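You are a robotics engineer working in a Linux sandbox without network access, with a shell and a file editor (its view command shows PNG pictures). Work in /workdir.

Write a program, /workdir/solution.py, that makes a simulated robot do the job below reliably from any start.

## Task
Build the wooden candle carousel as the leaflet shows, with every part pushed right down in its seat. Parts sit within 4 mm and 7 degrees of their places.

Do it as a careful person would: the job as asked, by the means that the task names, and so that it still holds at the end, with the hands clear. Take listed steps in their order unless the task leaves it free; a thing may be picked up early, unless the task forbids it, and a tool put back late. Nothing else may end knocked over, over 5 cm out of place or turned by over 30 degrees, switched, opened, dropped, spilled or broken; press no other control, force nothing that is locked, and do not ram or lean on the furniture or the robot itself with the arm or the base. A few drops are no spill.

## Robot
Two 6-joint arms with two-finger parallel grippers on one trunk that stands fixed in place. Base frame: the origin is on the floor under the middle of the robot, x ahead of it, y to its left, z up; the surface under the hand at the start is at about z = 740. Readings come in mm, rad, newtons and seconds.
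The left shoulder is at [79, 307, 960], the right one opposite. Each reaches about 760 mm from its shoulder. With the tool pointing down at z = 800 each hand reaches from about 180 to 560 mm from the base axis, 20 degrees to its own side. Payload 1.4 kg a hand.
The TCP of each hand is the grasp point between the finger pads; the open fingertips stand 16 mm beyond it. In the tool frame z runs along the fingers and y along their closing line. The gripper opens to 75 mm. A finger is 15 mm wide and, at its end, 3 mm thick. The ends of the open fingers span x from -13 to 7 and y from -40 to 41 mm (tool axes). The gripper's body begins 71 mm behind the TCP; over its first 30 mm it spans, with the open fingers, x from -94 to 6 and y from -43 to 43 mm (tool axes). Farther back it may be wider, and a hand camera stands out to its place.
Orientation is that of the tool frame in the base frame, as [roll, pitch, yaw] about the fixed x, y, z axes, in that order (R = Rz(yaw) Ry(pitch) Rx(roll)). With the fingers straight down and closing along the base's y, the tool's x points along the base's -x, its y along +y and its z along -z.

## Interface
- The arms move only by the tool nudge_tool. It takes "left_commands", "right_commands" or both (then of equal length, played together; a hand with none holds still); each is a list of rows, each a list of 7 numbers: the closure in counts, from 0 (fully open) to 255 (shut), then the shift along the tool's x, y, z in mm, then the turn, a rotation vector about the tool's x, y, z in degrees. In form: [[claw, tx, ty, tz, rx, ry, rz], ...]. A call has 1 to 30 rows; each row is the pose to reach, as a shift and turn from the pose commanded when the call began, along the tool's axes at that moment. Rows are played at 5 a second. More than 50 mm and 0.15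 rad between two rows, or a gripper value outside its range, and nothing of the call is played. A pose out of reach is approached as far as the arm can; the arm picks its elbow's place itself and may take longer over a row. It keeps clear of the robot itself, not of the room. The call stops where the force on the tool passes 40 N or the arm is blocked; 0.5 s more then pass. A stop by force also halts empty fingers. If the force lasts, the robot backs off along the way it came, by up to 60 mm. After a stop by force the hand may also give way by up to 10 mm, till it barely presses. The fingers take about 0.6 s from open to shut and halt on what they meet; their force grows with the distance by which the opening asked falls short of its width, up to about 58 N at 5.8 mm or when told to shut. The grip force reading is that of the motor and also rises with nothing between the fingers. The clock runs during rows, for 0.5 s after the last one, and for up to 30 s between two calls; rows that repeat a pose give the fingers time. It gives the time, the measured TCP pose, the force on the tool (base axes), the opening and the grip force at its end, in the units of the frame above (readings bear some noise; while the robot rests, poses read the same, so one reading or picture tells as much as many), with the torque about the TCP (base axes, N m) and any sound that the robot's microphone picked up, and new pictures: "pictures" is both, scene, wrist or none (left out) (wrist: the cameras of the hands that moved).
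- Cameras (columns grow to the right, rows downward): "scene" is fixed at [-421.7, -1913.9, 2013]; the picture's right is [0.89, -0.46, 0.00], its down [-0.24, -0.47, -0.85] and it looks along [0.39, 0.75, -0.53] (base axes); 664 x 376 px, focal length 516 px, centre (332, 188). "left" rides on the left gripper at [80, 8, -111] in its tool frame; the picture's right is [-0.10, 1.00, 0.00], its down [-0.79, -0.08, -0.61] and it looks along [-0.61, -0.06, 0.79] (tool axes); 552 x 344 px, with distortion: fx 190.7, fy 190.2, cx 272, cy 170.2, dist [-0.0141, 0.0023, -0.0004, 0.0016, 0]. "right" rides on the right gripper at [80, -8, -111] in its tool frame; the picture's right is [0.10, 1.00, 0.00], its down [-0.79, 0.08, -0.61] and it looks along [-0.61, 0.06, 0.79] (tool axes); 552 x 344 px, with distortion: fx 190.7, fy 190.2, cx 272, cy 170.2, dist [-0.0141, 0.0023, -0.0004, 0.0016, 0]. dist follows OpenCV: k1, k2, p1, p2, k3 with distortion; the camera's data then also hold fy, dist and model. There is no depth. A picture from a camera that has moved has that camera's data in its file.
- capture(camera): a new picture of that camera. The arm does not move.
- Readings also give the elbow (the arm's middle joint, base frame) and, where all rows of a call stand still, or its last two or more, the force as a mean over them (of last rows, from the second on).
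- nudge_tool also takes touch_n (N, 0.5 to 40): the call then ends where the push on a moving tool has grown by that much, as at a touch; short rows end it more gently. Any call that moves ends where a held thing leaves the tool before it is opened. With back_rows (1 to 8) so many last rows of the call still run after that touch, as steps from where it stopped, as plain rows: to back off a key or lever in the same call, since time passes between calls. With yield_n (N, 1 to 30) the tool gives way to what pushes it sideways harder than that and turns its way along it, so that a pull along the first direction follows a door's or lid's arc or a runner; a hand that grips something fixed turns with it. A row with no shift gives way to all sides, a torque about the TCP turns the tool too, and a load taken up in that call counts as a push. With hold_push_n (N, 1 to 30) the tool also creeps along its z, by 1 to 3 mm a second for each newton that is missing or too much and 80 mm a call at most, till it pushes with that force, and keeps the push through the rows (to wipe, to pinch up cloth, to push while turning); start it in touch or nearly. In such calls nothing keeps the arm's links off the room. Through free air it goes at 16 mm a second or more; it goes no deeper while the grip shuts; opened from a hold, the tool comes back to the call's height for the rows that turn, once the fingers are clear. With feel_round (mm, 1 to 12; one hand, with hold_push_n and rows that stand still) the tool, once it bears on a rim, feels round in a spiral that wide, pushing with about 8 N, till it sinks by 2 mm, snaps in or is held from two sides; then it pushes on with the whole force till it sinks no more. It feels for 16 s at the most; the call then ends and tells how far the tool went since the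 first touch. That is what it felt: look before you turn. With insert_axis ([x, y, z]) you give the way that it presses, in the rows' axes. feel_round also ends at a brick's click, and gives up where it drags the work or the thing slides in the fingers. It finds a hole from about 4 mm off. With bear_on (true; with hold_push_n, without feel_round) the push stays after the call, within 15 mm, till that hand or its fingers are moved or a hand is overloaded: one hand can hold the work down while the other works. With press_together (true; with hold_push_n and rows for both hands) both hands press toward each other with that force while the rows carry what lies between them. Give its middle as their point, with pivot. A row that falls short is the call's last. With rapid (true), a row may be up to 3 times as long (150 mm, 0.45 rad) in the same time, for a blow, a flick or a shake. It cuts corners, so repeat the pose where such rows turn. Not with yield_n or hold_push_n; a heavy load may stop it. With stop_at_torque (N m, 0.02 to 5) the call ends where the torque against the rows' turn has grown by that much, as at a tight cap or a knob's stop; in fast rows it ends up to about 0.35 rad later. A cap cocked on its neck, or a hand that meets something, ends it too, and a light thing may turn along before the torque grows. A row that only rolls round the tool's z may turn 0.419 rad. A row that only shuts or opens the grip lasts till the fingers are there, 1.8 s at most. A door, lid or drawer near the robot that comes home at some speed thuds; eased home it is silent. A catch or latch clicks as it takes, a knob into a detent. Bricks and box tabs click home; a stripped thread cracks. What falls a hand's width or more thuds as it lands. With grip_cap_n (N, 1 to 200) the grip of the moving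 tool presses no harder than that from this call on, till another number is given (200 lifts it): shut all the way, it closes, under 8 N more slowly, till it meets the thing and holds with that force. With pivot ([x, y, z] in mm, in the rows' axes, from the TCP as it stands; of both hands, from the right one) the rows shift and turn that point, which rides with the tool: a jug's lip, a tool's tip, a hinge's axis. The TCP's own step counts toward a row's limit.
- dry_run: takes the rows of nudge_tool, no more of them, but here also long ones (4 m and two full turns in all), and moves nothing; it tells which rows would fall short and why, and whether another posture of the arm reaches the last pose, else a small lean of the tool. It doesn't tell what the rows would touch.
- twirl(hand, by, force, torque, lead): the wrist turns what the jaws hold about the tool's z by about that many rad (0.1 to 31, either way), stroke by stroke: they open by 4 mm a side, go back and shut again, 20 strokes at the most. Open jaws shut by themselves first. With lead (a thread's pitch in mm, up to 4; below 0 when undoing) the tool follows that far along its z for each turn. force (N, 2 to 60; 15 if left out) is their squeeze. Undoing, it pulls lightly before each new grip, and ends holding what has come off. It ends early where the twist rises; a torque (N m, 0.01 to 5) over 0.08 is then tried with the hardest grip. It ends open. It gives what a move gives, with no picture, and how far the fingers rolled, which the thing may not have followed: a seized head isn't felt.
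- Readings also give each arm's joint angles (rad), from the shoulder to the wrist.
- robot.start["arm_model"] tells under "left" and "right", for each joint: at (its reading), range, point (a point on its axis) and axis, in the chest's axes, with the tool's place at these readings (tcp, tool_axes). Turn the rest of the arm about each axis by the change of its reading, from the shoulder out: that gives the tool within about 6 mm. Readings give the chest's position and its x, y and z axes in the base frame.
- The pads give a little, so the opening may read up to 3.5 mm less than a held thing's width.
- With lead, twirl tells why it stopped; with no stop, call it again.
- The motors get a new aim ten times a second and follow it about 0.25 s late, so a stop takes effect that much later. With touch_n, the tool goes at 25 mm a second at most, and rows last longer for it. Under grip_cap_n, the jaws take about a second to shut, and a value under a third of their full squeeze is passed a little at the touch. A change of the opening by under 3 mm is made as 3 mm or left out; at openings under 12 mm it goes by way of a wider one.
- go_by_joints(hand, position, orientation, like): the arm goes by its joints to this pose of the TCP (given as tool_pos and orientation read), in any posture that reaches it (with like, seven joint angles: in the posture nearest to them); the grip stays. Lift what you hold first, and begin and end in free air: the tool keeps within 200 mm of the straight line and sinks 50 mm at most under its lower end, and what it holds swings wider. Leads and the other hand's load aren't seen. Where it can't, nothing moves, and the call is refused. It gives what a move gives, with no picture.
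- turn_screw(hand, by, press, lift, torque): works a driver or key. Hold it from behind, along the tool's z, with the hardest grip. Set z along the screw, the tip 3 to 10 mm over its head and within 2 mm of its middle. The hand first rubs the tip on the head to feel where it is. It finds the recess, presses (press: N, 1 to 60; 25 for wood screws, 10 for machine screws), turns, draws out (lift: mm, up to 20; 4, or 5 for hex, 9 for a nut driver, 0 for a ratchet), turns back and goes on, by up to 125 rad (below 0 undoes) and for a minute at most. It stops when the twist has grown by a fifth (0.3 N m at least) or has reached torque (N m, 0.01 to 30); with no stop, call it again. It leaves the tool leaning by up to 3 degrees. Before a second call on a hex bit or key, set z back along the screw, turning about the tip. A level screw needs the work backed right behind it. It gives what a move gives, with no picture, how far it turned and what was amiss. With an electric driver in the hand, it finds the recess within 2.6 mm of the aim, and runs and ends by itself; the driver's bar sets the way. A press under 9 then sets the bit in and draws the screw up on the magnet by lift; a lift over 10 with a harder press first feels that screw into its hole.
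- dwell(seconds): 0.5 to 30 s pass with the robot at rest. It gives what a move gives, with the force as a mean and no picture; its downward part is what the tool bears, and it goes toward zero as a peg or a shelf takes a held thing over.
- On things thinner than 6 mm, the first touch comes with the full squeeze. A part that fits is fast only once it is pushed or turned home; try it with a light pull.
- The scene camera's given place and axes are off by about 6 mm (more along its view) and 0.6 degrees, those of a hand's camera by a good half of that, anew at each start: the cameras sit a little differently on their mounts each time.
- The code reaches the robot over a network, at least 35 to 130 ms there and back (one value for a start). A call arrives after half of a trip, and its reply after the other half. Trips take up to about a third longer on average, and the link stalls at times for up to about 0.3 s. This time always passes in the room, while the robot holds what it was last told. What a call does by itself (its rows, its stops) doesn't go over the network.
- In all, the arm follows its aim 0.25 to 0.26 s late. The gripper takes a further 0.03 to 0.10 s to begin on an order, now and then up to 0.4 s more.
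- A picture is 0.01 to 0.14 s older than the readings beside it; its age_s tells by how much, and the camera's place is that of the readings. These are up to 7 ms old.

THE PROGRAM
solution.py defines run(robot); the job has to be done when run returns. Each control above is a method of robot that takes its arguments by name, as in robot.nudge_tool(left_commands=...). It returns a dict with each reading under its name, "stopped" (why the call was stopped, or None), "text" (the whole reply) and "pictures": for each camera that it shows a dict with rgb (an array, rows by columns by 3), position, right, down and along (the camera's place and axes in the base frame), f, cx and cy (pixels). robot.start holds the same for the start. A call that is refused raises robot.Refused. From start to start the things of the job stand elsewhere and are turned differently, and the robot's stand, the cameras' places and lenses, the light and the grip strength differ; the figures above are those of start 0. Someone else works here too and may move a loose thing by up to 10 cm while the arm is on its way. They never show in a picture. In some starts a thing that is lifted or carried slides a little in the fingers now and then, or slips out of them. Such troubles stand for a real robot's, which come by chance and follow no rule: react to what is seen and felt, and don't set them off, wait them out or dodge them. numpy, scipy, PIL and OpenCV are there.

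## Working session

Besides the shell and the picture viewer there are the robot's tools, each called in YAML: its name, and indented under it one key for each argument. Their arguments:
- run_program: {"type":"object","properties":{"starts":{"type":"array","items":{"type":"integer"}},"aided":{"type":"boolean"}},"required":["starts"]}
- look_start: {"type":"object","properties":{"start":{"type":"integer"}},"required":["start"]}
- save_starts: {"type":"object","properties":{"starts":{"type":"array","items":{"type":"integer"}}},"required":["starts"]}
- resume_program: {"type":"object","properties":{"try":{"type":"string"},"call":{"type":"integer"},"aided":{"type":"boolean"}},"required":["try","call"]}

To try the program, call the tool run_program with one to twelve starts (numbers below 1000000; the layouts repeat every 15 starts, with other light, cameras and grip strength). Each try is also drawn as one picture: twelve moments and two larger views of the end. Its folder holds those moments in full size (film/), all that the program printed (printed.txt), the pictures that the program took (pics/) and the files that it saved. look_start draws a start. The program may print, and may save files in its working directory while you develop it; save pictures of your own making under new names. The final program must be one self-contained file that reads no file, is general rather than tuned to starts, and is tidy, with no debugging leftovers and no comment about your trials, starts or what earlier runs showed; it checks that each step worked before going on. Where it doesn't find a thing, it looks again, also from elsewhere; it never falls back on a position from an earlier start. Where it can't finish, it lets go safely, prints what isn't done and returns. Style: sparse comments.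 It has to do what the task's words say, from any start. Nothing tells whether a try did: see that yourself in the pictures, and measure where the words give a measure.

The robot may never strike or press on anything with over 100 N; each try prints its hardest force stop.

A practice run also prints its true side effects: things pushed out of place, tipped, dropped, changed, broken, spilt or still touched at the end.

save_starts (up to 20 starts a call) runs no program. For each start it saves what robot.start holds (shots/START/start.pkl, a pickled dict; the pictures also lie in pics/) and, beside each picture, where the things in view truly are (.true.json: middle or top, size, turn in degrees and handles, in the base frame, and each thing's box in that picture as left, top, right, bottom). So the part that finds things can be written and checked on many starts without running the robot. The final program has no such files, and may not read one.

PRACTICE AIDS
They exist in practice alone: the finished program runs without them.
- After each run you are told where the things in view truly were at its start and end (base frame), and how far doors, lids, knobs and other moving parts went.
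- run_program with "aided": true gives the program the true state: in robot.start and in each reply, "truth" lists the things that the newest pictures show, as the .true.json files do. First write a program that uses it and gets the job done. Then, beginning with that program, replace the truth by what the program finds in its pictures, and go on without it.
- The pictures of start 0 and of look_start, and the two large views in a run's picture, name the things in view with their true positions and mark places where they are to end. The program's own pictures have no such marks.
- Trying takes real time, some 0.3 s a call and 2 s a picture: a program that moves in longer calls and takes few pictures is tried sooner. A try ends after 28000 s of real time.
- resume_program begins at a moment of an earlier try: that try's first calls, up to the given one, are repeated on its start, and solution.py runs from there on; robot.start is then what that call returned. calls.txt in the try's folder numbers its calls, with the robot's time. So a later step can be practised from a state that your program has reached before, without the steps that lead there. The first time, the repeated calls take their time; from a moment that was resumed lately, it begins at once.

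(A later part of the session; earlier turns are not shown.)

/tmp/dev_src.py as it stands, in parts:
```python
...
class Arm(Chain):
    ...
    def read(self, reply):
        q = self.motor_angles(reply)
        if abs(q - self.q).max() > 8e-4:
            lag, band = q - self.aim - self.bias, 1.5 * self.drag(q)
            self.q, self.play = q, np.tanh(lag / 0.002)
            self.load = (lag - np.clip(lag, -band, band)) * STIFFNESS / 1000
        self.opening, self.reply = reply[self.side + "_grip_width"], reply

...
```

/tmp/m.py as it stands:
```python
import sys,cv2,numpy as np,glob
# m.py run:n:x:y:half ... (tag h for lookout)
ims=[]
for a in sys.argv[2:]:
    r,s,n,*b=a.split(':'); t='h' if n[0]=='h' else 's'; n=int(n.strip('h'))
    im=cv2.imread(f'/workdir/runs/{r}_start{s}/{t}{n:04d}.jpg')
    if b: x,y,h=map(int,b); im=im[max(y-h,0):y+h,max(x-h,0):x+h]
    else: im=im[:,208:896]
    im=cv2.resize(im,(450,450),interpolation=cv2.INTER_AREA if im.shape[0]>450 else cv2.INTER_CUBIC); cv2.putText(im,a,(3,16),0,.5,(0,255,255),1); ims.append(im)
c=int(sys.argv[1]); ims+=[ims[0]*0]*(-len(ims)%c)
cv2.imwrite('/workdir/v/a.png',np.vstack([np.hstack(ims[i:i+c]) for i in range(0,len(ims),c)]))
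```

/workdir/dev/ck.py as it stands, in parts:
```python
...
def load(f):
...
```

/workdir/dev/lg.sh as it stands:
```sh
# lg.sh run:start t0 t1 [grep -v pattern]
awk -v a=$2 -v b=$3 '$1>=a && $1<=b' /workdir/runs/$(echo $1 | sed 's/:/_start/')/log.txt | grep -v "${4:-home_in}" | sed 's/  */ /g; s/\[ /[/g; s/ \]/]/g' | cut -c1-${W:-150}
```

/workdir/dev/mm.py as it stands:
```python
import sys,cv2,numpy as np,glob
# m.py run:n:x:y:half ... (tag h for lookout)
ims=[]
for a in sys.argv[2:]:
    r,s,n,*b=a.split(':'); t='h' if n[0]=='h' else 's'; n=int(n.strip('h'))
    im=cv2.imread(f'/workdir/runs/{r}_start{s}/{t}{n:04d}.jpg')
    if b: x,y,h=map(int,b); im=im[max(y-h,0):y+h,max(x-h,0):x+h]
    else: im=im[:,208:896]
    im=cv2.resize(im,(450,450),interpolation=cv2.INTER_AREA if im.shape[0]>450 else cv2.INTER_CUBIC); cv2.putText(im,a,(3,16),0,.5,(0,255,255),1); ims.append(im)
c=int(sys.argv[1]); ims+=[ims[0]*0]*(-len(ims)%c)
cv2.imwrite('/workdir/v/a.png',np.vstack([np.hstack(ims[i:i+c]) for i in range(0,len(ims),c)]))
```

View /workdir/v/a.png

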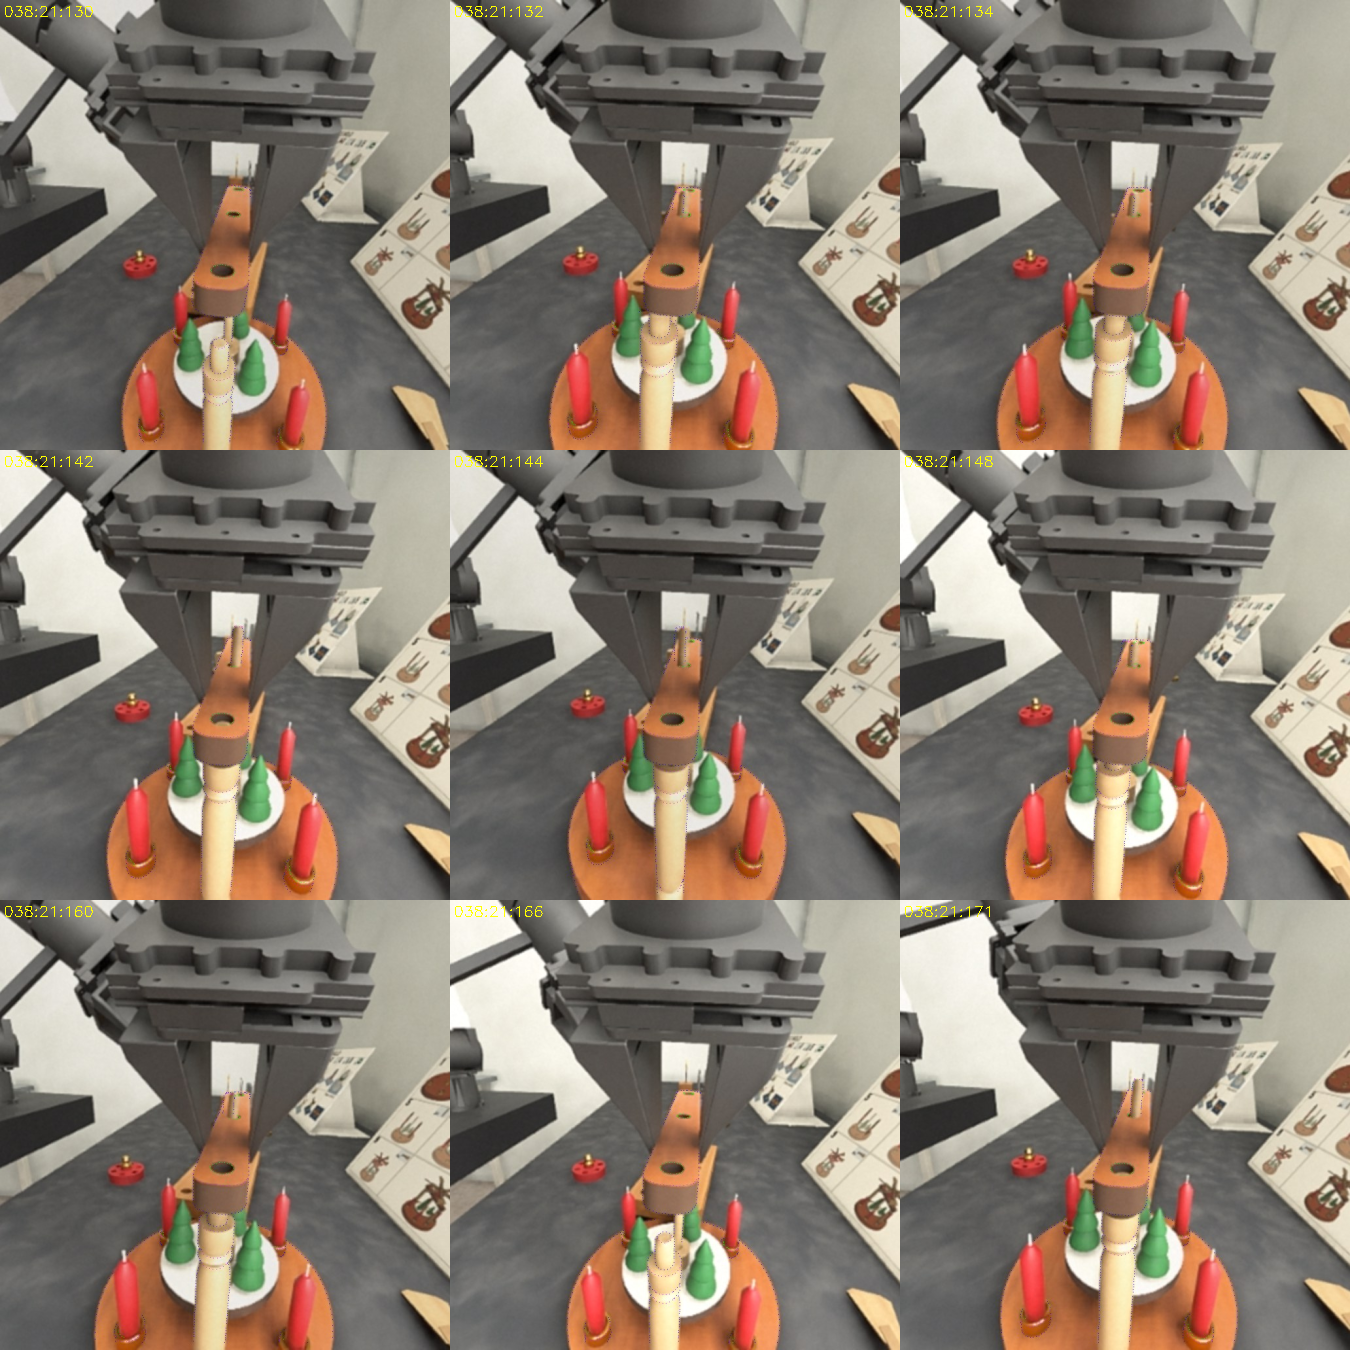

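```bash
cd /workdir; export OMP_NUM_THREADS=1 OPENBLAS_NUM_THREADS=1; cat > /tmp/th.py <<'E'
import sys,pickle,glob,numpy as np
exec(open('/workdir/dev/tr.py').read().split('for ')[0]) if 0 else None
E
cat dev/tr.py; grep -h "leant\|REPLY" runs/038_start*/log.txt | cut -c1-120 | awk '{$1="";print}' | sort | uniq -c | sort -rn | head -20; grep -c leant runs/03[4-8]_start*/log.txt | grep -v ':0'
```

```text
# tr.py run:start names v1 v2 ...: estimate against truth
exec(open('/workdir/dev/ck.py').read().split("if __name__")[0])
r,s=sys.argv[1].split(':'); names=sys.argv[2].split(',')
for n in sys.argv[3:]:
    f=f'/workdir/runs/{r}_start{s}/v{int(n):04d}.pkl'; j=load(f); tr=pickle.load(open(f,'rb'))[3]
    print('v',n,j.a.side,'t',pickle.load(open(f,'rb'))[0]['time'])
    for t in j.world.things:
        if t.part.name in names:
            c=apply(t.place,t.part.corners); c=t.middle
            x=min([x for x in tr if t.part.name in x['name']],key=lambda x:norm(np.array(x['centre'])-c),default=None)
            print('  ',t.part.name,t.seat,c,'yaw %.0f tilt %.0f'%(np.arctan2(*t.place[1::-1,0])/DEG,np.arccos(min(t.place[2,2],1))/DEG),x and (np.array(x['centre'])-c,x['yaw'],x['tilt']))
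      4  REPLY ['the right forearm leant on something, up to 6 N']
      2  REPLY ['stopped in row 6 (right hand): the held thing left the tool; the commanded pose is now the measured one']
      2  REPLY ['stopped in row 6 (left hand): the held thing left the tool; the commanded pose is now the measured one']
      2  REPLY ['stopped in row 1 (left hand): the held thing left the tool; the commanded pose is now the measured one']
      1  REPLY ['the right forearm leant on something, up to 8 N']
      1  REPLY ['the right forearm leant on something, up to 7 N']
      1  REPLY ['the right forearm leant on something, up to 4 N']
      1  REPLY ['stopped in row 7 (left hand): the held thing left the tool; the commanded pose is now the measured one']
      1  REPLY ['stopped in row 5 (right hand): the held thing left the tool; the commanded pose is now the measured one']
      1  REPLY ['stopped in row 5 (left hand): the held thing left the tool; the commanded pose is now the measured one']
      1  REPLY ['stopped in row 4 (left hand): the held thing left the tool; the commanded pose is now the measured one']
      1  REPLY ['heard: thud']
runs/036_start6/log.txt:7
runs/037_start3/log.txt:3
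runs/038_start21/log.txt:7
```

```bash
cd /workdir; W=170 sh dev/lg.sh 038:21 560 1000 'home_in\|homed\|  seen\|## ck\|at grasp\|resync\|touch\|slid\|entered\|pressed\|eased' | head -120
```

```text
 561.5 see#56 v110 rack 0.77 pill 0.55 pill 0.61 cand 0.76 cand 0.76
 573.5 width 16.8 of 17.8
 575.1 see#57 v111 pill* 0.52
 575.1 in hand [-0.2 0.7 0.3 2.2 0.3 0.8] 16.8
 575.1 seat pillar [490.6 116.9 745.3] 0.0
 577.5 see#58 v112 base 0.54 pill* 0.55 spin 0.75 turn 0.62 cand 0.66 tree 0.81 tree 0.84 tree 0.77
 579.5 lookout 6262 38 c4.6 hid 0.2 d281 el33 az71
 585.5 see#59 v113,114 base 0.58 pill* 0.63
 591.4 see#60 v115,116 base 0.56 pill* 0.60
 600.3 see#61 v117,118 base 0.55 pill* 0.62
 604.1 see#62 v119,120 base 0.55 pill* 0.66
 608.5 see#63 v121,122 base 0.55 pill 0.65
 608.5 direct left c1.0 w18 at [-0. -2. 62.] tilt 52->52 from [549. 350. 749.] to [479. -39. 745.]
 608.5 grasp pillar left c1.0 w18 at [-0. -2. 62.] tilt 52->52 from [549. 350. 749.] to [479. -39. 745.]
 620.2 see#64 v123 rack 0.76 pill 0.58 cand 0.46 cand 0.72
 621.9 see#65 v124 rack 0.77 pill 0.55 cand 0.73 cand 0.71
 638.8 width 16.7 of 17.8
 640.4 see#66 v125 pill* 0.56
 640.4 in hand [0. 1. -0.2 2.8 0.3 0.] 16.7
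 640.4 seat pillar [479. -39.2 745.4] 0.2
 646.0 see#67 v126 base 0.64 pill* 0.52 spin 0.55 pill 0.56 turn 0.62 tree 0.86 tree 0.83 tree 0.82
 648.2 lookout 7862 48 c3.5 hid 0.0 d221 el39 az81
 653.5 see#68 v127,128 base 0.66 pill* 0.60
 662.5 see#69 v129,130 base 0.64 pill* 0.60
 669.5 see#70 v131,132 base 0.56 pill* 0.58
 672.9 see#71 v133,134 base 0.56 pill* 0.61
 677.6 see#72 v135,136 base 0.60 pill 0.64
 677.6 direct left c3.0 w14 at [1. -1. 54.] tilt 22->22 from [473. 198. 742.] to [546. 83. 759.]
 677.6 grasp candle left c3.0 w14 at [1. -1. 54.] tilt 22->22 from [473. 198. 742.] to [546. 83. 759.]
 693.9 see#73 v137 rack 0.75 base 0.58 spin 0.73 pill 0.61 cand 0.69
 695.9 see#74 v138 rack 0.75 base 0.51 spin 0.75 pill 0.61 cand 0.78
 703.6 width 12.7 of 13.7
 705.2 see#75 v139 cand* 0.71
 705.2 in hand [-0.1 -0.6 0.3 -0.6 -0.6 -0.1] 12.7
 705.2 seat candle [546. 83.2 759.3] 1.1
 709.1 see#76 v140 rack 0.73 base 0.56 cand* 0.59 spin 0.74 pill 0.53 pill 0.63 turn 0.61 cand 0.69 tree 0.73 tree 0.78 tree 0.63
 711.3 lookout 5686 34 c4.2 hid 0.4 d239 el43 az87
 717.9 see#77 v141,142 base 0.54 cand* 0.79
 728.9 see#78 v143,144 base 0.57 cand* 0.74
 738.8 see#79 v145,146 base 0.57 cand* 0.71
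 753.1 see#80 v147,148 base 0.57
 756.1 see#81 v149,150 base 0.57
 760.4 see#82 v151,152 base 0.56 cand 0.77
 760.4 direct right c5.4 w14 at [2. -6. 57.] tilt 67->67 from [534. 194. 742.] to [541. -15. 759.]
 760.4 grasp candle right c5.4 w14 at [2. -6. 57.] tilt 67->67 from [534. 194. 742.] to [541. -15. 759.]
 782.5 see#83 v153 rack 0.80 base 0.58 spin 0.83 pill 0.60 cand 0.68 cand 0.67
 784.3 see#84 v154 rack 0.56 base 0.55 spin 0.78 pill 0.52 cand 0.66 cand 0.61
 801.2 width 12.9 of 13.7
 802.8 see#85 v155 cand* 0.57
 802.8 in hand [0.2 -1.3 2. 5.1 1.3 -0.1] 12.7
 806.1 seat candle [539.6 -16. 759.5] 1.8
 815.0 see#86 v156 base 0.51 cand* 0.76 spin 0.76 pill 0.62 turn 0.67 cand 0.72 tree 0.73 tree 0.83 tree 0.80
 816.9 lookout 6061 50 c4.8 hid 0.0 d319 el32 az-100
 824.6 see#87 v157,158 base 0.64 cand* 0.75
 826.3 REPLY ['the right forearm leant on something, up to 6 N']
 833.6 REPLY ['the right forearm leant on something, up to 4 N']
 835.7 see#88 v159,160 base 0.60 cand* 0.74
 843.5 see#89 v161,162 base 0.60 cand* 0.69
 856.2 REPLY ['the right forearm leant on something, up to 6 N']
 857.8 REPLY ['the right forearm leant on something, up to 8 N']
 858.8 REPLY ['the right forearm leant on something, up to 6 N']
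 858.8 see#90 v163,164 base 0.62 cand* 0.73
 860.5 REPLY ['the right forearm leant on something, up to 7 N']
 861.8 REPLY ['the right forearm leant on something, up to 6 N']
 861.8 see#91 v165,166 base 0.56 cand* 0.77
 861.8 TROUBLE Trouble('out of reach')
 864.0 see#92 v167 cand* 0.71
 864.0 seat candle [539.6 -16.2 759.6] 1.6
 871.7 see#93 v168 base 0.69 vane 0.73 cand* 0.66 spin 0.56 pill 0.59 pill 0.67 turn 0.75 tree 0.57 tree 0.80
 874.0 lookout 6022 50 c4.6 hid 0.0 d314 el35 az-87
 880.3 see#94 v169,170 base 0.62 cand* 0.69
 888.7 see#95 v171,172 base 0.62 cand* 0.70
 896.4 see#96 v173,174 base 0.62 cand* 0.69
 908.7 see#97 v175,176 base 0.63 cand* 0.69
 912.1 see#98 v177,178 base 0.64 cand* 0.63
 916.6 see#99 v179,180 base 0.65 cand 0.65
 916.6 direct left c0.6 w14 at [0. -1. 46.] tilt 45->45 from [493. 407. 743.] to [431. 91. 760.]
 916.6 grasp candle left c0.6 w14 at [0. -1. 46.] tilt 45->45 from [493. 407. 743.] to [431. 91. 760.]
 931.5 see#100 v181 rack 0.17
 931.5 look for rack [513.6 299.5 750.9]
 931.5 found 0 0.38 [500.6 244.7 753.8]
 940.0 see#101 v182 rack 0.08
 951.7 see#102 v183 rack 0.50
 951.7 TROUBLE Trouble('a thing had to be looked for')
 954.0 direct left c0.6 w14 at [0. -1. 46.] tilt 43->45 from [550. 361. 742.] to [431. 91. 760.]
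 954.0 grasp candle left c0.6 w14 at [0. -1. 46.] tilt 43->45 from [550. 361. 742.] to [431. 91. 760.]
 961.2 see#103 v184 rack 0.64 cand 0.66 cand 0.69
 963.1 see#104 v185 rack 0.69 cand 0.72 cand 0.64
 963.1 TROUBLE Trouble("the grasp doesn't suit")
 966.6 direct left c0.6 w14 at [1. -1. 46.] tilt 43->45 from [486. 361. 744.] to [431. 91. 760.]
 966.6 grasp candle left c0.6 w14 at [1. -1. 46.] tilt 43->45 from [486. 361. 744.] to [431. 91. 760.]
 971.5 see#105 v186 rack 0.75 cand 0.71 cand 0.69
 973.2 see#106 v187 rack 0.75 cand 0.75
 993.0 width 12.8 of 13.7
 994.6 see#107 v188 cand* 0.72
 994.6 in hand [-1.5 0.8 2.3 -6.7 -4.6 2.3] 12.8
 994.6 seat candle [430.9 90.8 759.6] 0.3
 997.9 see#108 v189 rack 0.85 base 0.57 cand* 0.70 spin 0.78 pill 0.53 pill 0.57 turn 0.57 tree 0.74 tree 0.64
```

```bash
cd /workdir; export OMP_NUM_THREADS=1 OPENBLAS_NUM_THREADS=1; cat > /tmp/th.py <<'E'
import sys,pickle,glob,numpy as np
# truth history: th.py run:start name v0 v1
exec(open('/workdir/dev/ck.py').read().split("if __name__")[0])
r,s=sys.argv[1].split(':'); last=None
for n in range(int(sys.argv[3]),int(sys.argv[4])):
    try: d=pickle.load(open(f'/workdir/runs/{r}_start{s}/v{n:04d}.pkl','rb'))
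    except Exception as e: continue
    cur=[(x['centre'],x['yaw'],x['tilt']) for x in d[3] if sys.argv[2] in x['name']]
    if cur!=last: print(n,d[0]['time'],cur)
    last=cur
E
python3 /tmp/th.py 038:21 pillar 118 220 | cut -c1-200; python3 dev/mm.py 3 038:21:87 038:21:88 038:21:89 038:21:90 038:21:91 038:21:h88 038:21:h90 038:21:h91 038:21:93;  grep -h -B3 -A1 leant runs/036_start6/log.txt runs/037_start3/log.txt | cut -c1-150
```

```text
118 600.3 [([522.0, 367.0, 825.0], -93.0, 0), ([473.0, 134.0, 823.0], -111.0, 1)]
119 604.1 [([522.0, 367.0, 825.0], -93.0, 0), ([479.0, 131.0, 822.0], -112.0, 4)]
121 608.5 [([522.0, 367.0, 825.0], -93.0, 0), ([475.0, 133.0, 821.0], -110.0, 0)]
125 640.4 [([521.0, 367.0, 858.0], -93.0, 0), ([475.0, 133.0, 821.0], -110.0, 0)]
126 646.0 [([422.0, -20.0, 924.0], -92.0, 2), ([475.0, 133.0, 821.0], -110.0, 0)]
127 653.5 [([465.0, -22.0, 849.0], -92.0, 4), ([475.0, 133.0, 821.0], -110.0, 0)]
129 662.5 [([470.0, -32.0, 839.0], -92.0, 7), ([475.0, 133.0, 821.0], -110.0, 0)]
131 669.5 [([467.0, -23.0, 822.0], -92.0, 1), ([475.0, 133.0, 821.0], -110.0, 0)]
133 672.9 [([469.0, -23.0, 822.0], -92.0, 0), ([475.0, 133.0, 821.0], -110.0, 0)]
135 677.6 [([469.0, -23.0, 821.0], -92.0, 0), ([475.0, 133.0, 821.0], -110.0, 0)]
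156 815.0 [([469.0, -23.0, 821.0], -92.0, 0), ([463.0, 123.0, 827.0], -103.0, 12)]
159 835.7 [([469.0, -23.0, 821.0], -92.0, 0), ([464.0, 123.0, 827.0], -103.0, 12)]
175 908.7 [([469.0, -23.0, 821.0], -92.0, 0), ([464.0, 123.0, 827.0], -103.0, 11)]
196 1030.0 [([469.0, -23.0, 821.0], -92.0, 0), ([465.0, 123.0, 827.0], -103.0, 11)]
200 1037.9 [([469.0, -23.0, 821.0], -92.0, 0), ([465.0, 124.0, 827.0], -103.0, 11)]
204 1061.8 [([469.0, -23.0, 821.0], -92.0, 0), ([465.0, 123.0, 827.0], -103.0, 11)]
211 1089.6 [([469.0, -23.0, 821.0], -92.0, 0), ([465.0, 123.0, 826.0], -103.0, 11)]
212 1093.0 [([469.0, -23.0, 821.0], -92.0, 0), ([465.0, 124.0, 826.0], -103.0, 11)]
1976.1 spun right c2.3 w9 at [ 6.  0. 15.] tilt 42->44 from [ 585. -167.  753.] to [492.  61. 928.]
1976.1 grasp vane right c5.0 w9 at [ 6.  0. 15.] tilt 42->48 from [ 585. -167.  753.] to [488.  57. 928.]
1982.7     see#218 v340 boar 0.59 vane 0.55
1984.2 REPLY ['the right wrist leant on something, up to 7 N']
1984.2   resync right [-0.7 -1.9 -1.6 -1.1 -0.1 -0. ] [ 28.   66.   46.2  46.3 127.2  17.6]
1985.0 REPLY ['the right wrist leant on something, up to 6 N']
1986.5 REPLY ['the right wrist leant on something, up to 8 N']
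1986.5     see#219 v341 boar 0.65 vane 0.51
1988.4 REPLY ['the right wrist leant on something, up to 7 N']
1988.4   resync right [-0.7 -2.1 -0.4 -1.4 -0.4  0.1] [ 26.3  69.6  45.   43.5 126.5  15.7]
1990.5 REPLY ['the right wrist leant on something, up to 7 N']
1991.5 REPLY ['the right wrist leant on something, up to 7 N']
1992.5 REPLY ['the right wrist leant on something, up to 6 N']
1999.7     home_in 8 [ 0.  -0.  -0.7  0.  -1.8  0. ] -0.19
--
1379.7 fetch left c3.9 w16 at [15. -5. 12.] tilt 23->22 from [250.  -4. 754.] to [299. 224. 754.]
1379.7 grasp vane left c3.9 w16 at [15. -5. 12.] tilt 23->22 from [250.  -4. 754.] to [299. 224. 754.]
1394.5     see#171 v295 vane 0.78
1395.9 REPLY ['the left forearm leant on something, up to 8 N']
1395.9   resync left [ 0.4 -2.8 -1.7 -1.8 -0.1  0. ] [ 55.7  54.4  65.9  72.6  79.6 -18.5]
1398.0 REPLY ['the left forearm leant on something, up to 8 N']
1398.0     see#172 v296 vane 0.72
1400.1 REPLY ['the left forearm leant on something, up to 14 N']
1400.1   resync left [ 0.8 -3.4 -3.3 -5.5  0.   0.2] [ 56.5  54.2  70.2  62.6  79.9 -17.7]
```

View /workdir/v/a.png

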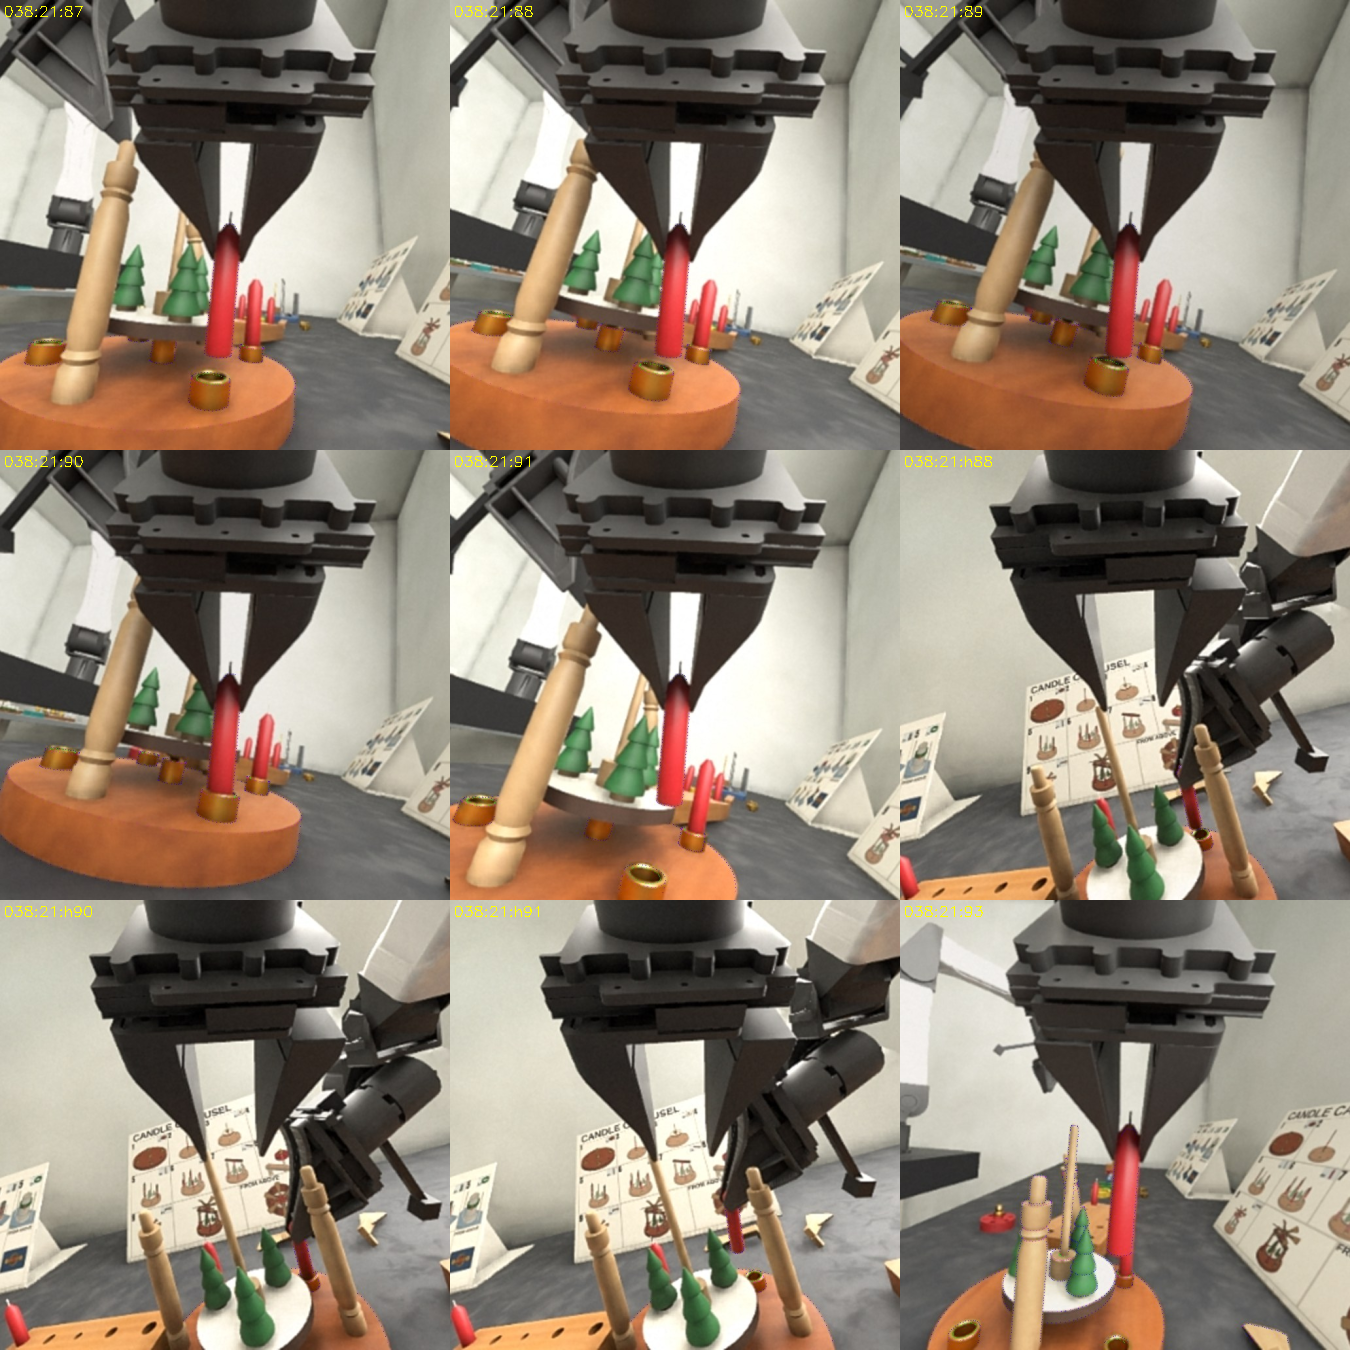

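```bash
cd /workdir; cat src/45_room.py src/55_plan.py; W=170 sh dev/lg.sh 038:21 760 866 '## ck' | head -120
```

```text
# ---------------------------------------------------------------- free room

def ball(centre, radius):
    return Round([(0.6 * radius, -radius), (radius, -0.4 * radius), (radius, 0.4 * radius), (0.6 * radius, radius)]).corners + centre


BODY = Shape([box((-95, 6.5), (-43, 43), (-92, -62)), box((-97, -60), (-25, 25), (-111, -90)),
              Round([(30, -205), (30, -90)], at=(-45, 0)), box((-20, 70), (-12, 12), (-129, -119)), Block(CAMERA.corners[:8])])
BODY_TIPS = np.concatenate([CAMERA.corners[:8], PALM.corners[:8], ring(30, 20) * 30 + [-45, 0, -205]])
FINGERTIPS = np.array([(6.5, 0, 16), (-5, 0, 16), (-13, 0, 2), (-32, 0, -18)])
CHEST = Shape([box((-60, 160), (-440, 440), (700, 872)), box((-60, 30), (-70, 70), (872, 1400))]
              + [Round([(58, 872), (58, 990), (30, 1025)], at=(60, y)) for y in (-300, 300)])


def links(arm, Q):
    """The arm between its elbow and its hand as rods: two ends and a radius."""
    P, axes, T = arm.frames(Q)
    across = axes[..., 3, :] * 15
    return [(P[..., 2, :], P[..., 3, :], 45), (P[..., 3, :] - across, P[..., 3, :] + across, 42),
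            (P[..., 3, :], apply(T, arm.wrist) + axes[..., 4, :] * -65, 38)]


def parked(arm):
    return arm.ik(pose([290, 510 * arm.sign, 1040]) @ aimed(0.7 * arm.sign, 0.3))[0]


def is_parked(arm):
    return norm(arm.q - parked(arm)) < 0.12


@functools.lru_cache(12)
def arm_cloud(arm, posture):
    """Points that lie well around the arm."""
    q = np.array(posture)
    rods = links(arm, q) + [(*arm.frames(q)[0][1:3], 50)] + [(*apply(arm.fk(q), [[x, 0, -120], [0, 0, -20]]), 45) for x in (-60, 70)]
    return thinned(np.concatenate([ball(p, r + 25) for a, b, r in rods for p in between(a, b, 25)]), 20)


def near_box(P, corners, margin):
    return P[((P > corners.min(0) - margin) & (P < corners.max(0) + margin)).all(1)]


def least_gap(shape, T, P, opening=None):
    """For each place of the shape, the least gap to the points. With opening, of a pair of fingers."""
    least = np.full(len(T), FAR)
    P = near_box(P, T[:, :3, 3], norm(shape.middle) + shape.radius + FAR + OPEN / 2) if len(T) else P
    for k in range(0, len(T), 16):
        some = T[k:k + 16]
        centres = apply(some, shape.middle * [1, opening is None, 1])
        half = 0 if opening is None else np.broadcast_to(opening, len(T))[k:k + 16, None] / 2
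        near = near_box(P, centres, shape.radius + FAR + np.max(half))
        if len(near):
            back = inv(some).astype(np.float32)
            X = near @ back[:, :3, :3].swapaxes(1, 2) + back[:, None, :3, 3]
            if opening is not None:
                X[..., 1] = abs(X[..., 1]) - half
            least[k:k + 16] = shape.gap(X).min(1)
    return least


class Room:
    """What an arm has to keep clear of, as points. The other arm is parked, or in each of the given postures."""

    def __init__(self, world, arm, but=(), spacing=2.5, postures=None):
        self.arm, self.span, self.clutter = arm, world.span, cKDTree(world.clutter)
        bodies = [t.body for t in world.things if t not in but and t.holder is not arm]
        clouds = [arm_cloud(arm.other, tuple(q.round(2))) for q in ([parked(arm.other)] if postures is None else postures)]
        self.points = np.concatenate([apply(T, coarse(shape, spacing)) for shape, T in bodies]
                                     + [world.clutter, *clouds]).astype(np.float32)
        self.tall = cKDTree(thinned(self.points[self.points[:, 2] > TABLE + 15], 12))

    def around(self, centre, radius):
        nearby = copy.copy(self)
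        nearby.points = self.points[norm(self.points - centre) < radius]
        return nearby

    @staticmethod
    def fingertips(T, opening):
        """How high the fingers stay over the table."""
        return T[:, 2, 3] + (T[:, 2, :3] @ FINGERTIPS.T).min(-1) - abs(T[:, 2, 1]) * (opening / 2 + 3) - TABLE

    def fingers(self, T, opening, table=True):
        return np.minimum(least_gap(FINGER, T, self.points, opening), self.fingertips(T, opening) if table else FAR)

    def body(self, T):
        tips = apply(T, BODY_TIPS)
        return np.min([least_gap(BODY, T, self.points), tips[..., 2].min(-1) - TABLE, CHEST.distance(tips).min(-1)], 0)

    def links(self, Q):
        rods = links(self.arm, Q)
        P = [(a + t * (b - a), r) for (a, b, r), count in zip(rods, (7, 2, 3)) for t in np.linspace(0, 1, count)]
        P, radius = np.array([p for p, _ in P]), np.array([r for _, r in P])[:, None]
        gaps = np.minimum(self.tall.query(P, distance_upper_bound=45 + FAR)[0], P[..., 2] - TABLE)
        gaps[-3:] = np.minimum(gaps[-3:], CHEST.distance(P[-3:]))
        return (gaps - radius).min(0)

    def load(self, part, T):
        return np.minimum(least_gap(part, T, self.points), apply(T, part.corners)[..., 2].min(-1) - TABLE)

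    def gaps(self, Q, opening, held=None):
        """The least gap of the arm, its hand and what it holds, at each of these motor angles."""
        T = self.arm.hand(Q)
        gaps = [self.fingers(T, opening), self.body(T), self.links(Q)]
        return np.min(gaps + ([self.load(held.part, T @ held.local)] if held else []), 0)

    def way(self, start, goal, opening, held, margin):
        """Corners of a free way between two postures. Near its ends it may be as tight as they are."""
        arm, ends = self.arm, np.array([start, goal])
        tight, spots = self.gaps(ends, opening, held), arm.fk(ends)

        def free(a, b):
            Q = np.linspace(a, b, int(abs(b - a).max() / 0.03) + 2)
            for some in (Q[3::6], Q):
                if len(some):
                    T = arm.fk(some)
                    away = norm(offset(T[:, None], spots) * [1, 1, 1, 100, 100, 100])
                    need = np.minimum((np.minimum(tight - 2, 6) + 0.006 * margin * np.maximum(away - 30, 0)).min(1), margin)
                    if (T[:, 2, 3] > 1200).any() or (self.gaps(some, opening, held) < need).any():
                        return False
            return True

        if free(start, goal):
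            return [start, goal]
        trees = [[start]], [[goal]]
        for k in range(160):
            grown, other = trees[k % 2], trees[1 - k % 2]
            chain = grown[RANDOM.integers(len(grown)) if k > 12 else 0]
            far = arm.fk(chain[-1] + RANDOM.uniform(0, 0.1 + 0.6 * (k > 5)) * (other[0][0] - chain[-1]))
            inward = unit((arm.points[0] - far[:3, 3]) * [1, 1, 0])
            far = moved(far, np.r_[UP * RANDOM.uniform(30, 200) + inward * RANDOM.uniform(0, 120) * (k % 4 > 1), 0, 0, 0]
                        + RANDOM.normal(size=6) * [1, 1, 0, 0.01, 0.01, 0.01] * min(k, 40))
            q, room = arm.ik(far)
            if room < 0.05 or not free(chain[-1], q):
                continue
            grown.append(chain + [q])
            for rest in sorted(other, key=lambda c: norm(c[-1] - q) + norm(np.diff(c, axis=0)).sum())[:3]:
                if free(q, rest[-1]):
                    corners = grown[-1] + rest[::-1]
                    return shortened(corners[::-1] if k % 2 else corners, free)
        return None


def shortened(corners, free):
    k = 1
    while k < len(corners) - 1:
        if free(corners[k - 1], corners[k + 1]):
            del corners[k]
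        else:
            k += 1
    return corners


@functools.cache
def coarse(shape, spacing):
    return thinned(shape.surface, spacing * (1.6 if shape.radius > 95 else 1))

# ---------------------------------------------------------------- plans

@functools.cache
def mass_centre(part):
    P = RANDOM.uniform(part.corners.min(0), part.corners.max(0), (30000, 3))
    return P[part.distance(P) < 0].mean(0)


def toppled(part, T):
    """Where the part comes to lie on the table when it is let go at T."""
    levers, up, speed = mass_centre(part) - part.corners, T[2, :3], 0
    for step in np.linspace(0.006, 0, 1200):
        lever = levers[np.argmax(levers @ up)]
        speed = 0.8 * speed + step * unit(lever - up * (lever @ up))
        up = unit(up - speed)
    up, foot = T[:3, :3] @ up, pose(apply(T, part.corners[np.argmax(levers @ T[2, :3])]))
    T = foot @ turn(unit(np.cross(up, UP)), np.arccos(min(up[2], 1))) @ inv(foot) @ T
    return shifted(T, UP * (TABLE - apply(T, part.corners)[:, 2].min()))


def let_fall(part, up, heights, cost=0):
    """Letting the part go with this side up: as it is let go, as it comes to lie, and a cost."""
    let_go = resting(part, up)
    lying = toppled(part, let_go)
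    cost += (let_go - lying)[2] @ [*mass_centre(part), 1] / 2.5
    if part is VANE:
        cost += 9 * np.arccos(min(lying[2, :3] @ ON_BLADE, 1))
    return [(shifted(let_go, UP * height), lying, cost + height / 2.5) for height in heights]


@functools.cache
def rests(part):
    """Ways to set a part on the table."""
    if part is VANE:
        ups = [(pitch, np.sin(a), np.cos(a)) for a in np.arange(0, 360, 15) * DEG for pitch in (-0.2, -0.7)]
        return [(resting(part, ON_BLADE),) * 2 + (0,)] + [way for up in ups for way in let_fall(part, up, (0.5, 4, 8), 0.5)]
    ups = [(UP, 0)] * (part not in (PILLAR, SPINDLE)) + [(LYING.get(part), 1)] * (part in LYING)
    rolls = (-0.8, 0.8) * (part is CROSSBAR)
    return ([(resting(part, up), resting(part, up), cost) for up, cost in ups]
            + [way for a in rolls for way in let_fall(part, (0, np.sin(a), np.cos(a)), (2, 9, 16), 6)])


def put_downs(thing, held, count):
    """So many of these ways and of letting the thing go as it is, the more often the more of the grasps they suit."""
    part = thing.part
    let_go, lying, cost = (np.array(c) for c in zip(*rests(part), *let_fall(part, thing.place[2, :3], (2, 10), 7)))
    rolls = turn(UP, np.arange(0, 360, 360 if part.turns else 15) * DEG)
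    let_go, lying, cost = (let_go[:, None] @ rolls).reshape(-1, 4, 4), np.repeat(lying, len(rolls), 0), np.repeat(cost, len(rolls))
    T = (let_go[:, None] @ held).reshape(-1, 4, 4)
    handy = ramp(-T[:, 2, 2], -0.3, 0.6) * (Room.fingertips(T, 25) > -1) * (apply(T, BODY_TIPS)[..., 2].min(-1) > TABLE + 3)
    odds = np.exp(-cost / 7) * np.sqrt(handy.reshape(len(cost), -1).mean(1)) + 1e-9
    odds[0] *= 8 if part is VANE else 1
    way = RANDOM.choice(len(odds), count, p=odds / odds.sum())
    return let_go[way], lying[way], cost[way]


class Plan:
    """One arm takes a thing with one grasp to one of some goals."""

    def __init__(self, arm=None, grasps=None, k=None, goal=None, index=None, cost=np.inf):
        self.arm, self.goal, self.index, self.cost = arm, goal, index, cost
        if arm:
            self.k, self.grasp, self.width = k, grasps.poses[k], grasps.width[k]


def carry_plan(rooms, thing, goals, goal_cost, step=None):
    """The best way to bring the thing to one of the goals in one go."""
    grasps, best = Grasps(thing.part), Plan()
    for room in rooms:
        if not (norm(goals[:, :2, 3] - room.arm.points[0, :2]) < 760).any():
            continue
        k, cost = grasps.at(room, thing.place, bool(step), RISE)
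        cost = cost + (seating_cost(thing.part, grasps.poses[k]) if step else 0)
        some = cheapest(cost, max(40000 // len(goals), 60), 1.5)
        total = grasps.pairs(room, k[some], cost[some], goals, goal_cost, step)
        if total.size and total.min() < best.cost:
            i, j = np.unravel_index(total.argmin(), total.shape)
            best = Plan(room.arm, grasps, k[some[i]], goals[j], j, total.min())
    return best


def seating_cost(part, G):
    """The hand's camera should see the end that goes in, and the grip should be near it."""
    tip = apply(inv(G), TIPS.get(part, np.zeros(3)))
    sight = np.arctan2(80 - tip[:, 0], 111 + tip[:, 2]) / DEG
    tilt = np.arctan2(-G[:, 2, 0], -G[:, 2, 2]) / DEG
    return 3 * ramp(-sight, -6, 2) + 0.012 * norm(tip) + ramp(abs(tilt - 42), 12, 45) * 2


def seating_grasps(room, part, goals, goal_cost):
    """Some of the best grasps with which the arm could take the part from the table and seat it, and their costs."""
    grasps, found = Grasps(part), []
    for _, lying, _ in rests(part)[:1 if part in (VANE, CROSSBAR) else 2]:
        T = lying @ grasps.poses
        handy = grasps.exact & (room.fingertips(T, 25) > 0.5) & (apply(T, BODY_TIPS)[..., 2].min(-1) > TABLE + 6)
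        k = cheapest(np.where(handy, grasps.cost + seating_cost(part, grasps.poses), np.inf), 500, 2)
        grasps.squeeze(k)
        k = k[np.isfinite(grasps.cost[k]) & grasps.exact[k]][:max(25000 // len(goals), 40)]
        cost = grasps.pairs(room, k, grasps.cost[k] + seating_cost(part, grasps.poses[k]), goals, goal_cost, STEP_OF[part]).min(1)
        best = cheapest(cost, 32)
        found.append((k[best], cost[best]))
    return (np.concatenate(c) for c in zip(*found))


def floor_plan(room):
    """Points over which nothing should be put."""
    return thinned(room.points[room.points[:, 2] < TABLE + 130] * [1, 1, 0], 5) + UP * (TABLE + 8)


def free_spots(room, thing, held, count):
    """Random places on the table where the thing would lie clear of all others: as let go, as lying, cost."""
    part, (let_go, lying, cost) = thing.part, put_downs(thing, held, count)
    spot = pose(np.c_[RANDOM.uniform(250, 620, count), np.sort(RANDOM.uniform(*room.span, count)), np.zeros(count)])
    spot = spot @ turn(UP, RANDOM.uniform(0, 2 * np.pi, count))
    let_go, lying = spot @ let_go, spot @ lying
    cost = cost + penalty(least_gap(part, lying, floor_plan(room)), 12, FAR)
    cost += penalty(room.clutter.query(apply(lying, part.middle))[0] - part.radius, 25, 60)
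    k = np.isfinite(cost)
    return let_go[k], lying[k], cost[k]


def fetch_plan(rooms, seating_rooms, thing, goals, goal_cost):
    """The best way to set the thing down where a grasp that can seat it will be at hand."""
    part, grasps = thing.part, Grasps(thing.part)
    k, cost = (np.concatenate(c) for c in zip(*(grasps.at(room, thing.place, False, RISE) for room in rooms)))
    if not len(k):
        return Plan()
    let_go, lying, cost = free_spots(rooms[0], thing, grasps.held[k[cheapest(cost, 200, 2)]], 3500)
    onward = np.full(len(cost), 25.0)
    for room, seating_room in zip(rooms, seating_rooms):
        k, seating = seating_grasps(seating_room, part, goals, goal_cost)
        if len(k):
            T = lying[:, None] @ grasps.poses[k]
            total = seating + stretch(room.arm, T, 0.1)
            tried = np.argsort(total, 1)[:, :3]
            good = cheapest(np.take_along_axis(total, tried, 1)[:, -1], 400)
            for j in tried.T:
                good = np.sort(good)
                more = crowding(room, T[good, j[good]], opening_for(grasps.width[k[j[good]]]), RISE, -4)
                onward[good] = np.minimum(onward[good], total[good, j[good]] + more)
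            onward = np.minimum(onward, 12 + abs(norm(lying[:, :2, 3] - room.arm.points[0, :2]) - 340) / 25)
    cost = cost + onward + norm(lying[:, :3, 3] - thing.middle) / 400
    for best in (np.union1d(cheapest(cost, 250), cheapest(cost, 200, 10)), cheapest(cost, 1200, 30)):
        plan = carry_plan(rooms, thing, let_go[best], cost[best])
        if plan.arm:
            plan.lying = lying[best[plan.index]]
            break
    return plan
 760.4 see#82 v151,152 base 0.56 cand 0.77
 760.4 released [1. -0.5 -0.6] [0.5 -0.1 -0.6] Fz -2.1 w 30.7
 760.4 direct right c5.4 w14 at [2. -6. 57.] tilt 67->67 from [534. 194. 742.] to [541. -15. 759.]
 760.4 grasp candle right c5.4 w14 at [2. -6. 57.] tilt 67->67 from [534. 194. 742.] to [541. -15. 759.]
 782.5 see#83 v153 rack 0.80 base 0.58 spin 0.83 pill 0.60 cand 0.68 cand 0.67
 784.3 see#84 v154 rack 0.56 base 0.55 spin 0.78 pill 0.52 cand 0.66 cand 0.61
 788.2 home_in 2 [0.4 -0. 0. 0.2 0. 0.] -0.9
 799.0 home_in 8 [-0.2 0. 0. -2.1 0. 0.] 3.93
 799.0 at grasp [-0.3 -1.8 1.2 4.8 6.5 -0.2]
 801.2 width 12.9 of 13.7
 802.8 see#85 v155 cand* 0.57
 802.8 in hand [0.2 -1.3 2. 5.1 1.3 -0.1] 12.7
 806.1 seat candle [539.6 -16. 759.5] 1.8
 813.0 resync right [-0.3 -0.4 1.5 -1.6 0. 0.7] [16.1 61.3 50.5 52.9 15.2 -76.2]
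 815.0 see#86 v156 base 0.51 cand* 0.76 spin 0.76 pill 0.62 turn 0.67 cand 0.72 tree 0.73 tree 0.83 tree 0.80
 816.9 lookout 6061 50 c4.8 hid 0.0 d319 el32 az-100
 822.9 resync left [-1.9 -0.5 0.2 -0.3 -0.4 -0.8] [50.4 31.3 81.9 49.5 140. 45.5]
 824.6 see#87 v157,158 base 0.64 cand* 0.75
 826.3 REPLY ['the right forearm leant on something, up to 6 N']
 833.6 REPLY ['the right forearm leant on something, up to 4 N']
 835.7 home_in 8 [0. 0. 0. 3.1 -2.7 0.] 6.95
 835.7 homed [0.7 -3.5 7.1] [1.5 2. 0.2] Fz 1.1 w 12.7
 835.7 see#88 v159,160 base 0.60 cand* 0.74
 835.7 seen [2. -3.3 7.4] [1.4 2. 0.3] Fz 1.1 w 12.7
 843.5 home_in 6 [0. 0. 0. -0.4 0.3 0.] 5.98
 843.5 homed [0.5 -1.6 6.1] [1.9 -0.4 0.2] Fz 1.1 w 12.7
 843.5 see#89 v161,162 base 0.60 cand* 0.69
 843.5 seen [1.2 -1. 5.5] [2.2 -0.3 0.2] Fz 1.1 w 12.7
 853.3 home_in 8 [0. 0. 0. -1.1 2.6 0.] 2.07
 853.3 homed [0.7 -0.5 1.3] [1.6 -0.9 0.1] Fz 0.2 w 12.7
 854.5 touch [0.3 1. 0.3] [1.8 -0.6 0.2] Fz 1.7 w 12.7
 856.2 REPLY ['the right forearm leant on something, up to 6 N']
 856.2 slid [2. 1.7 -3.1] [0.3 -0. 0.3] Fz 1.1 w 12.7
 857.8 REPLY ['the right forearm leant on something, up to 8 N']
 858.8 REPLY ['the right forearm leant on something, up to 6 N']
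 858.8 see#90 v163,164 base 0.62 cand* 0.73
 858.8 entered? [-0.6 0. -4.9] [2.2 -5.1 1.2] Fz -1.7 w 12.7
 860.5 REPLY ['the right forearm leant on something, up to 7 N']
 860.5 pressed [-1.7 -0.7 10.] [1.5 -3.2 0.1] Fz 9.3 w 12.7
 861.8 REPLY ['the right forearm leant on something, up to 6 N']
 861.8 see#91 v165,166 base 0.56 cand* 0.77
 861.8 eased [8.5 -3.2 42.2] [9.9 -6.4 -1.7] Fz 5.3 w 12.7
 861.8 TROUBLE Trouble('out of reach')
 864.0 see#92 v167 cand* 0.71
 864.0 seat candle [539.6 -16.2 759.6] 1.6
```

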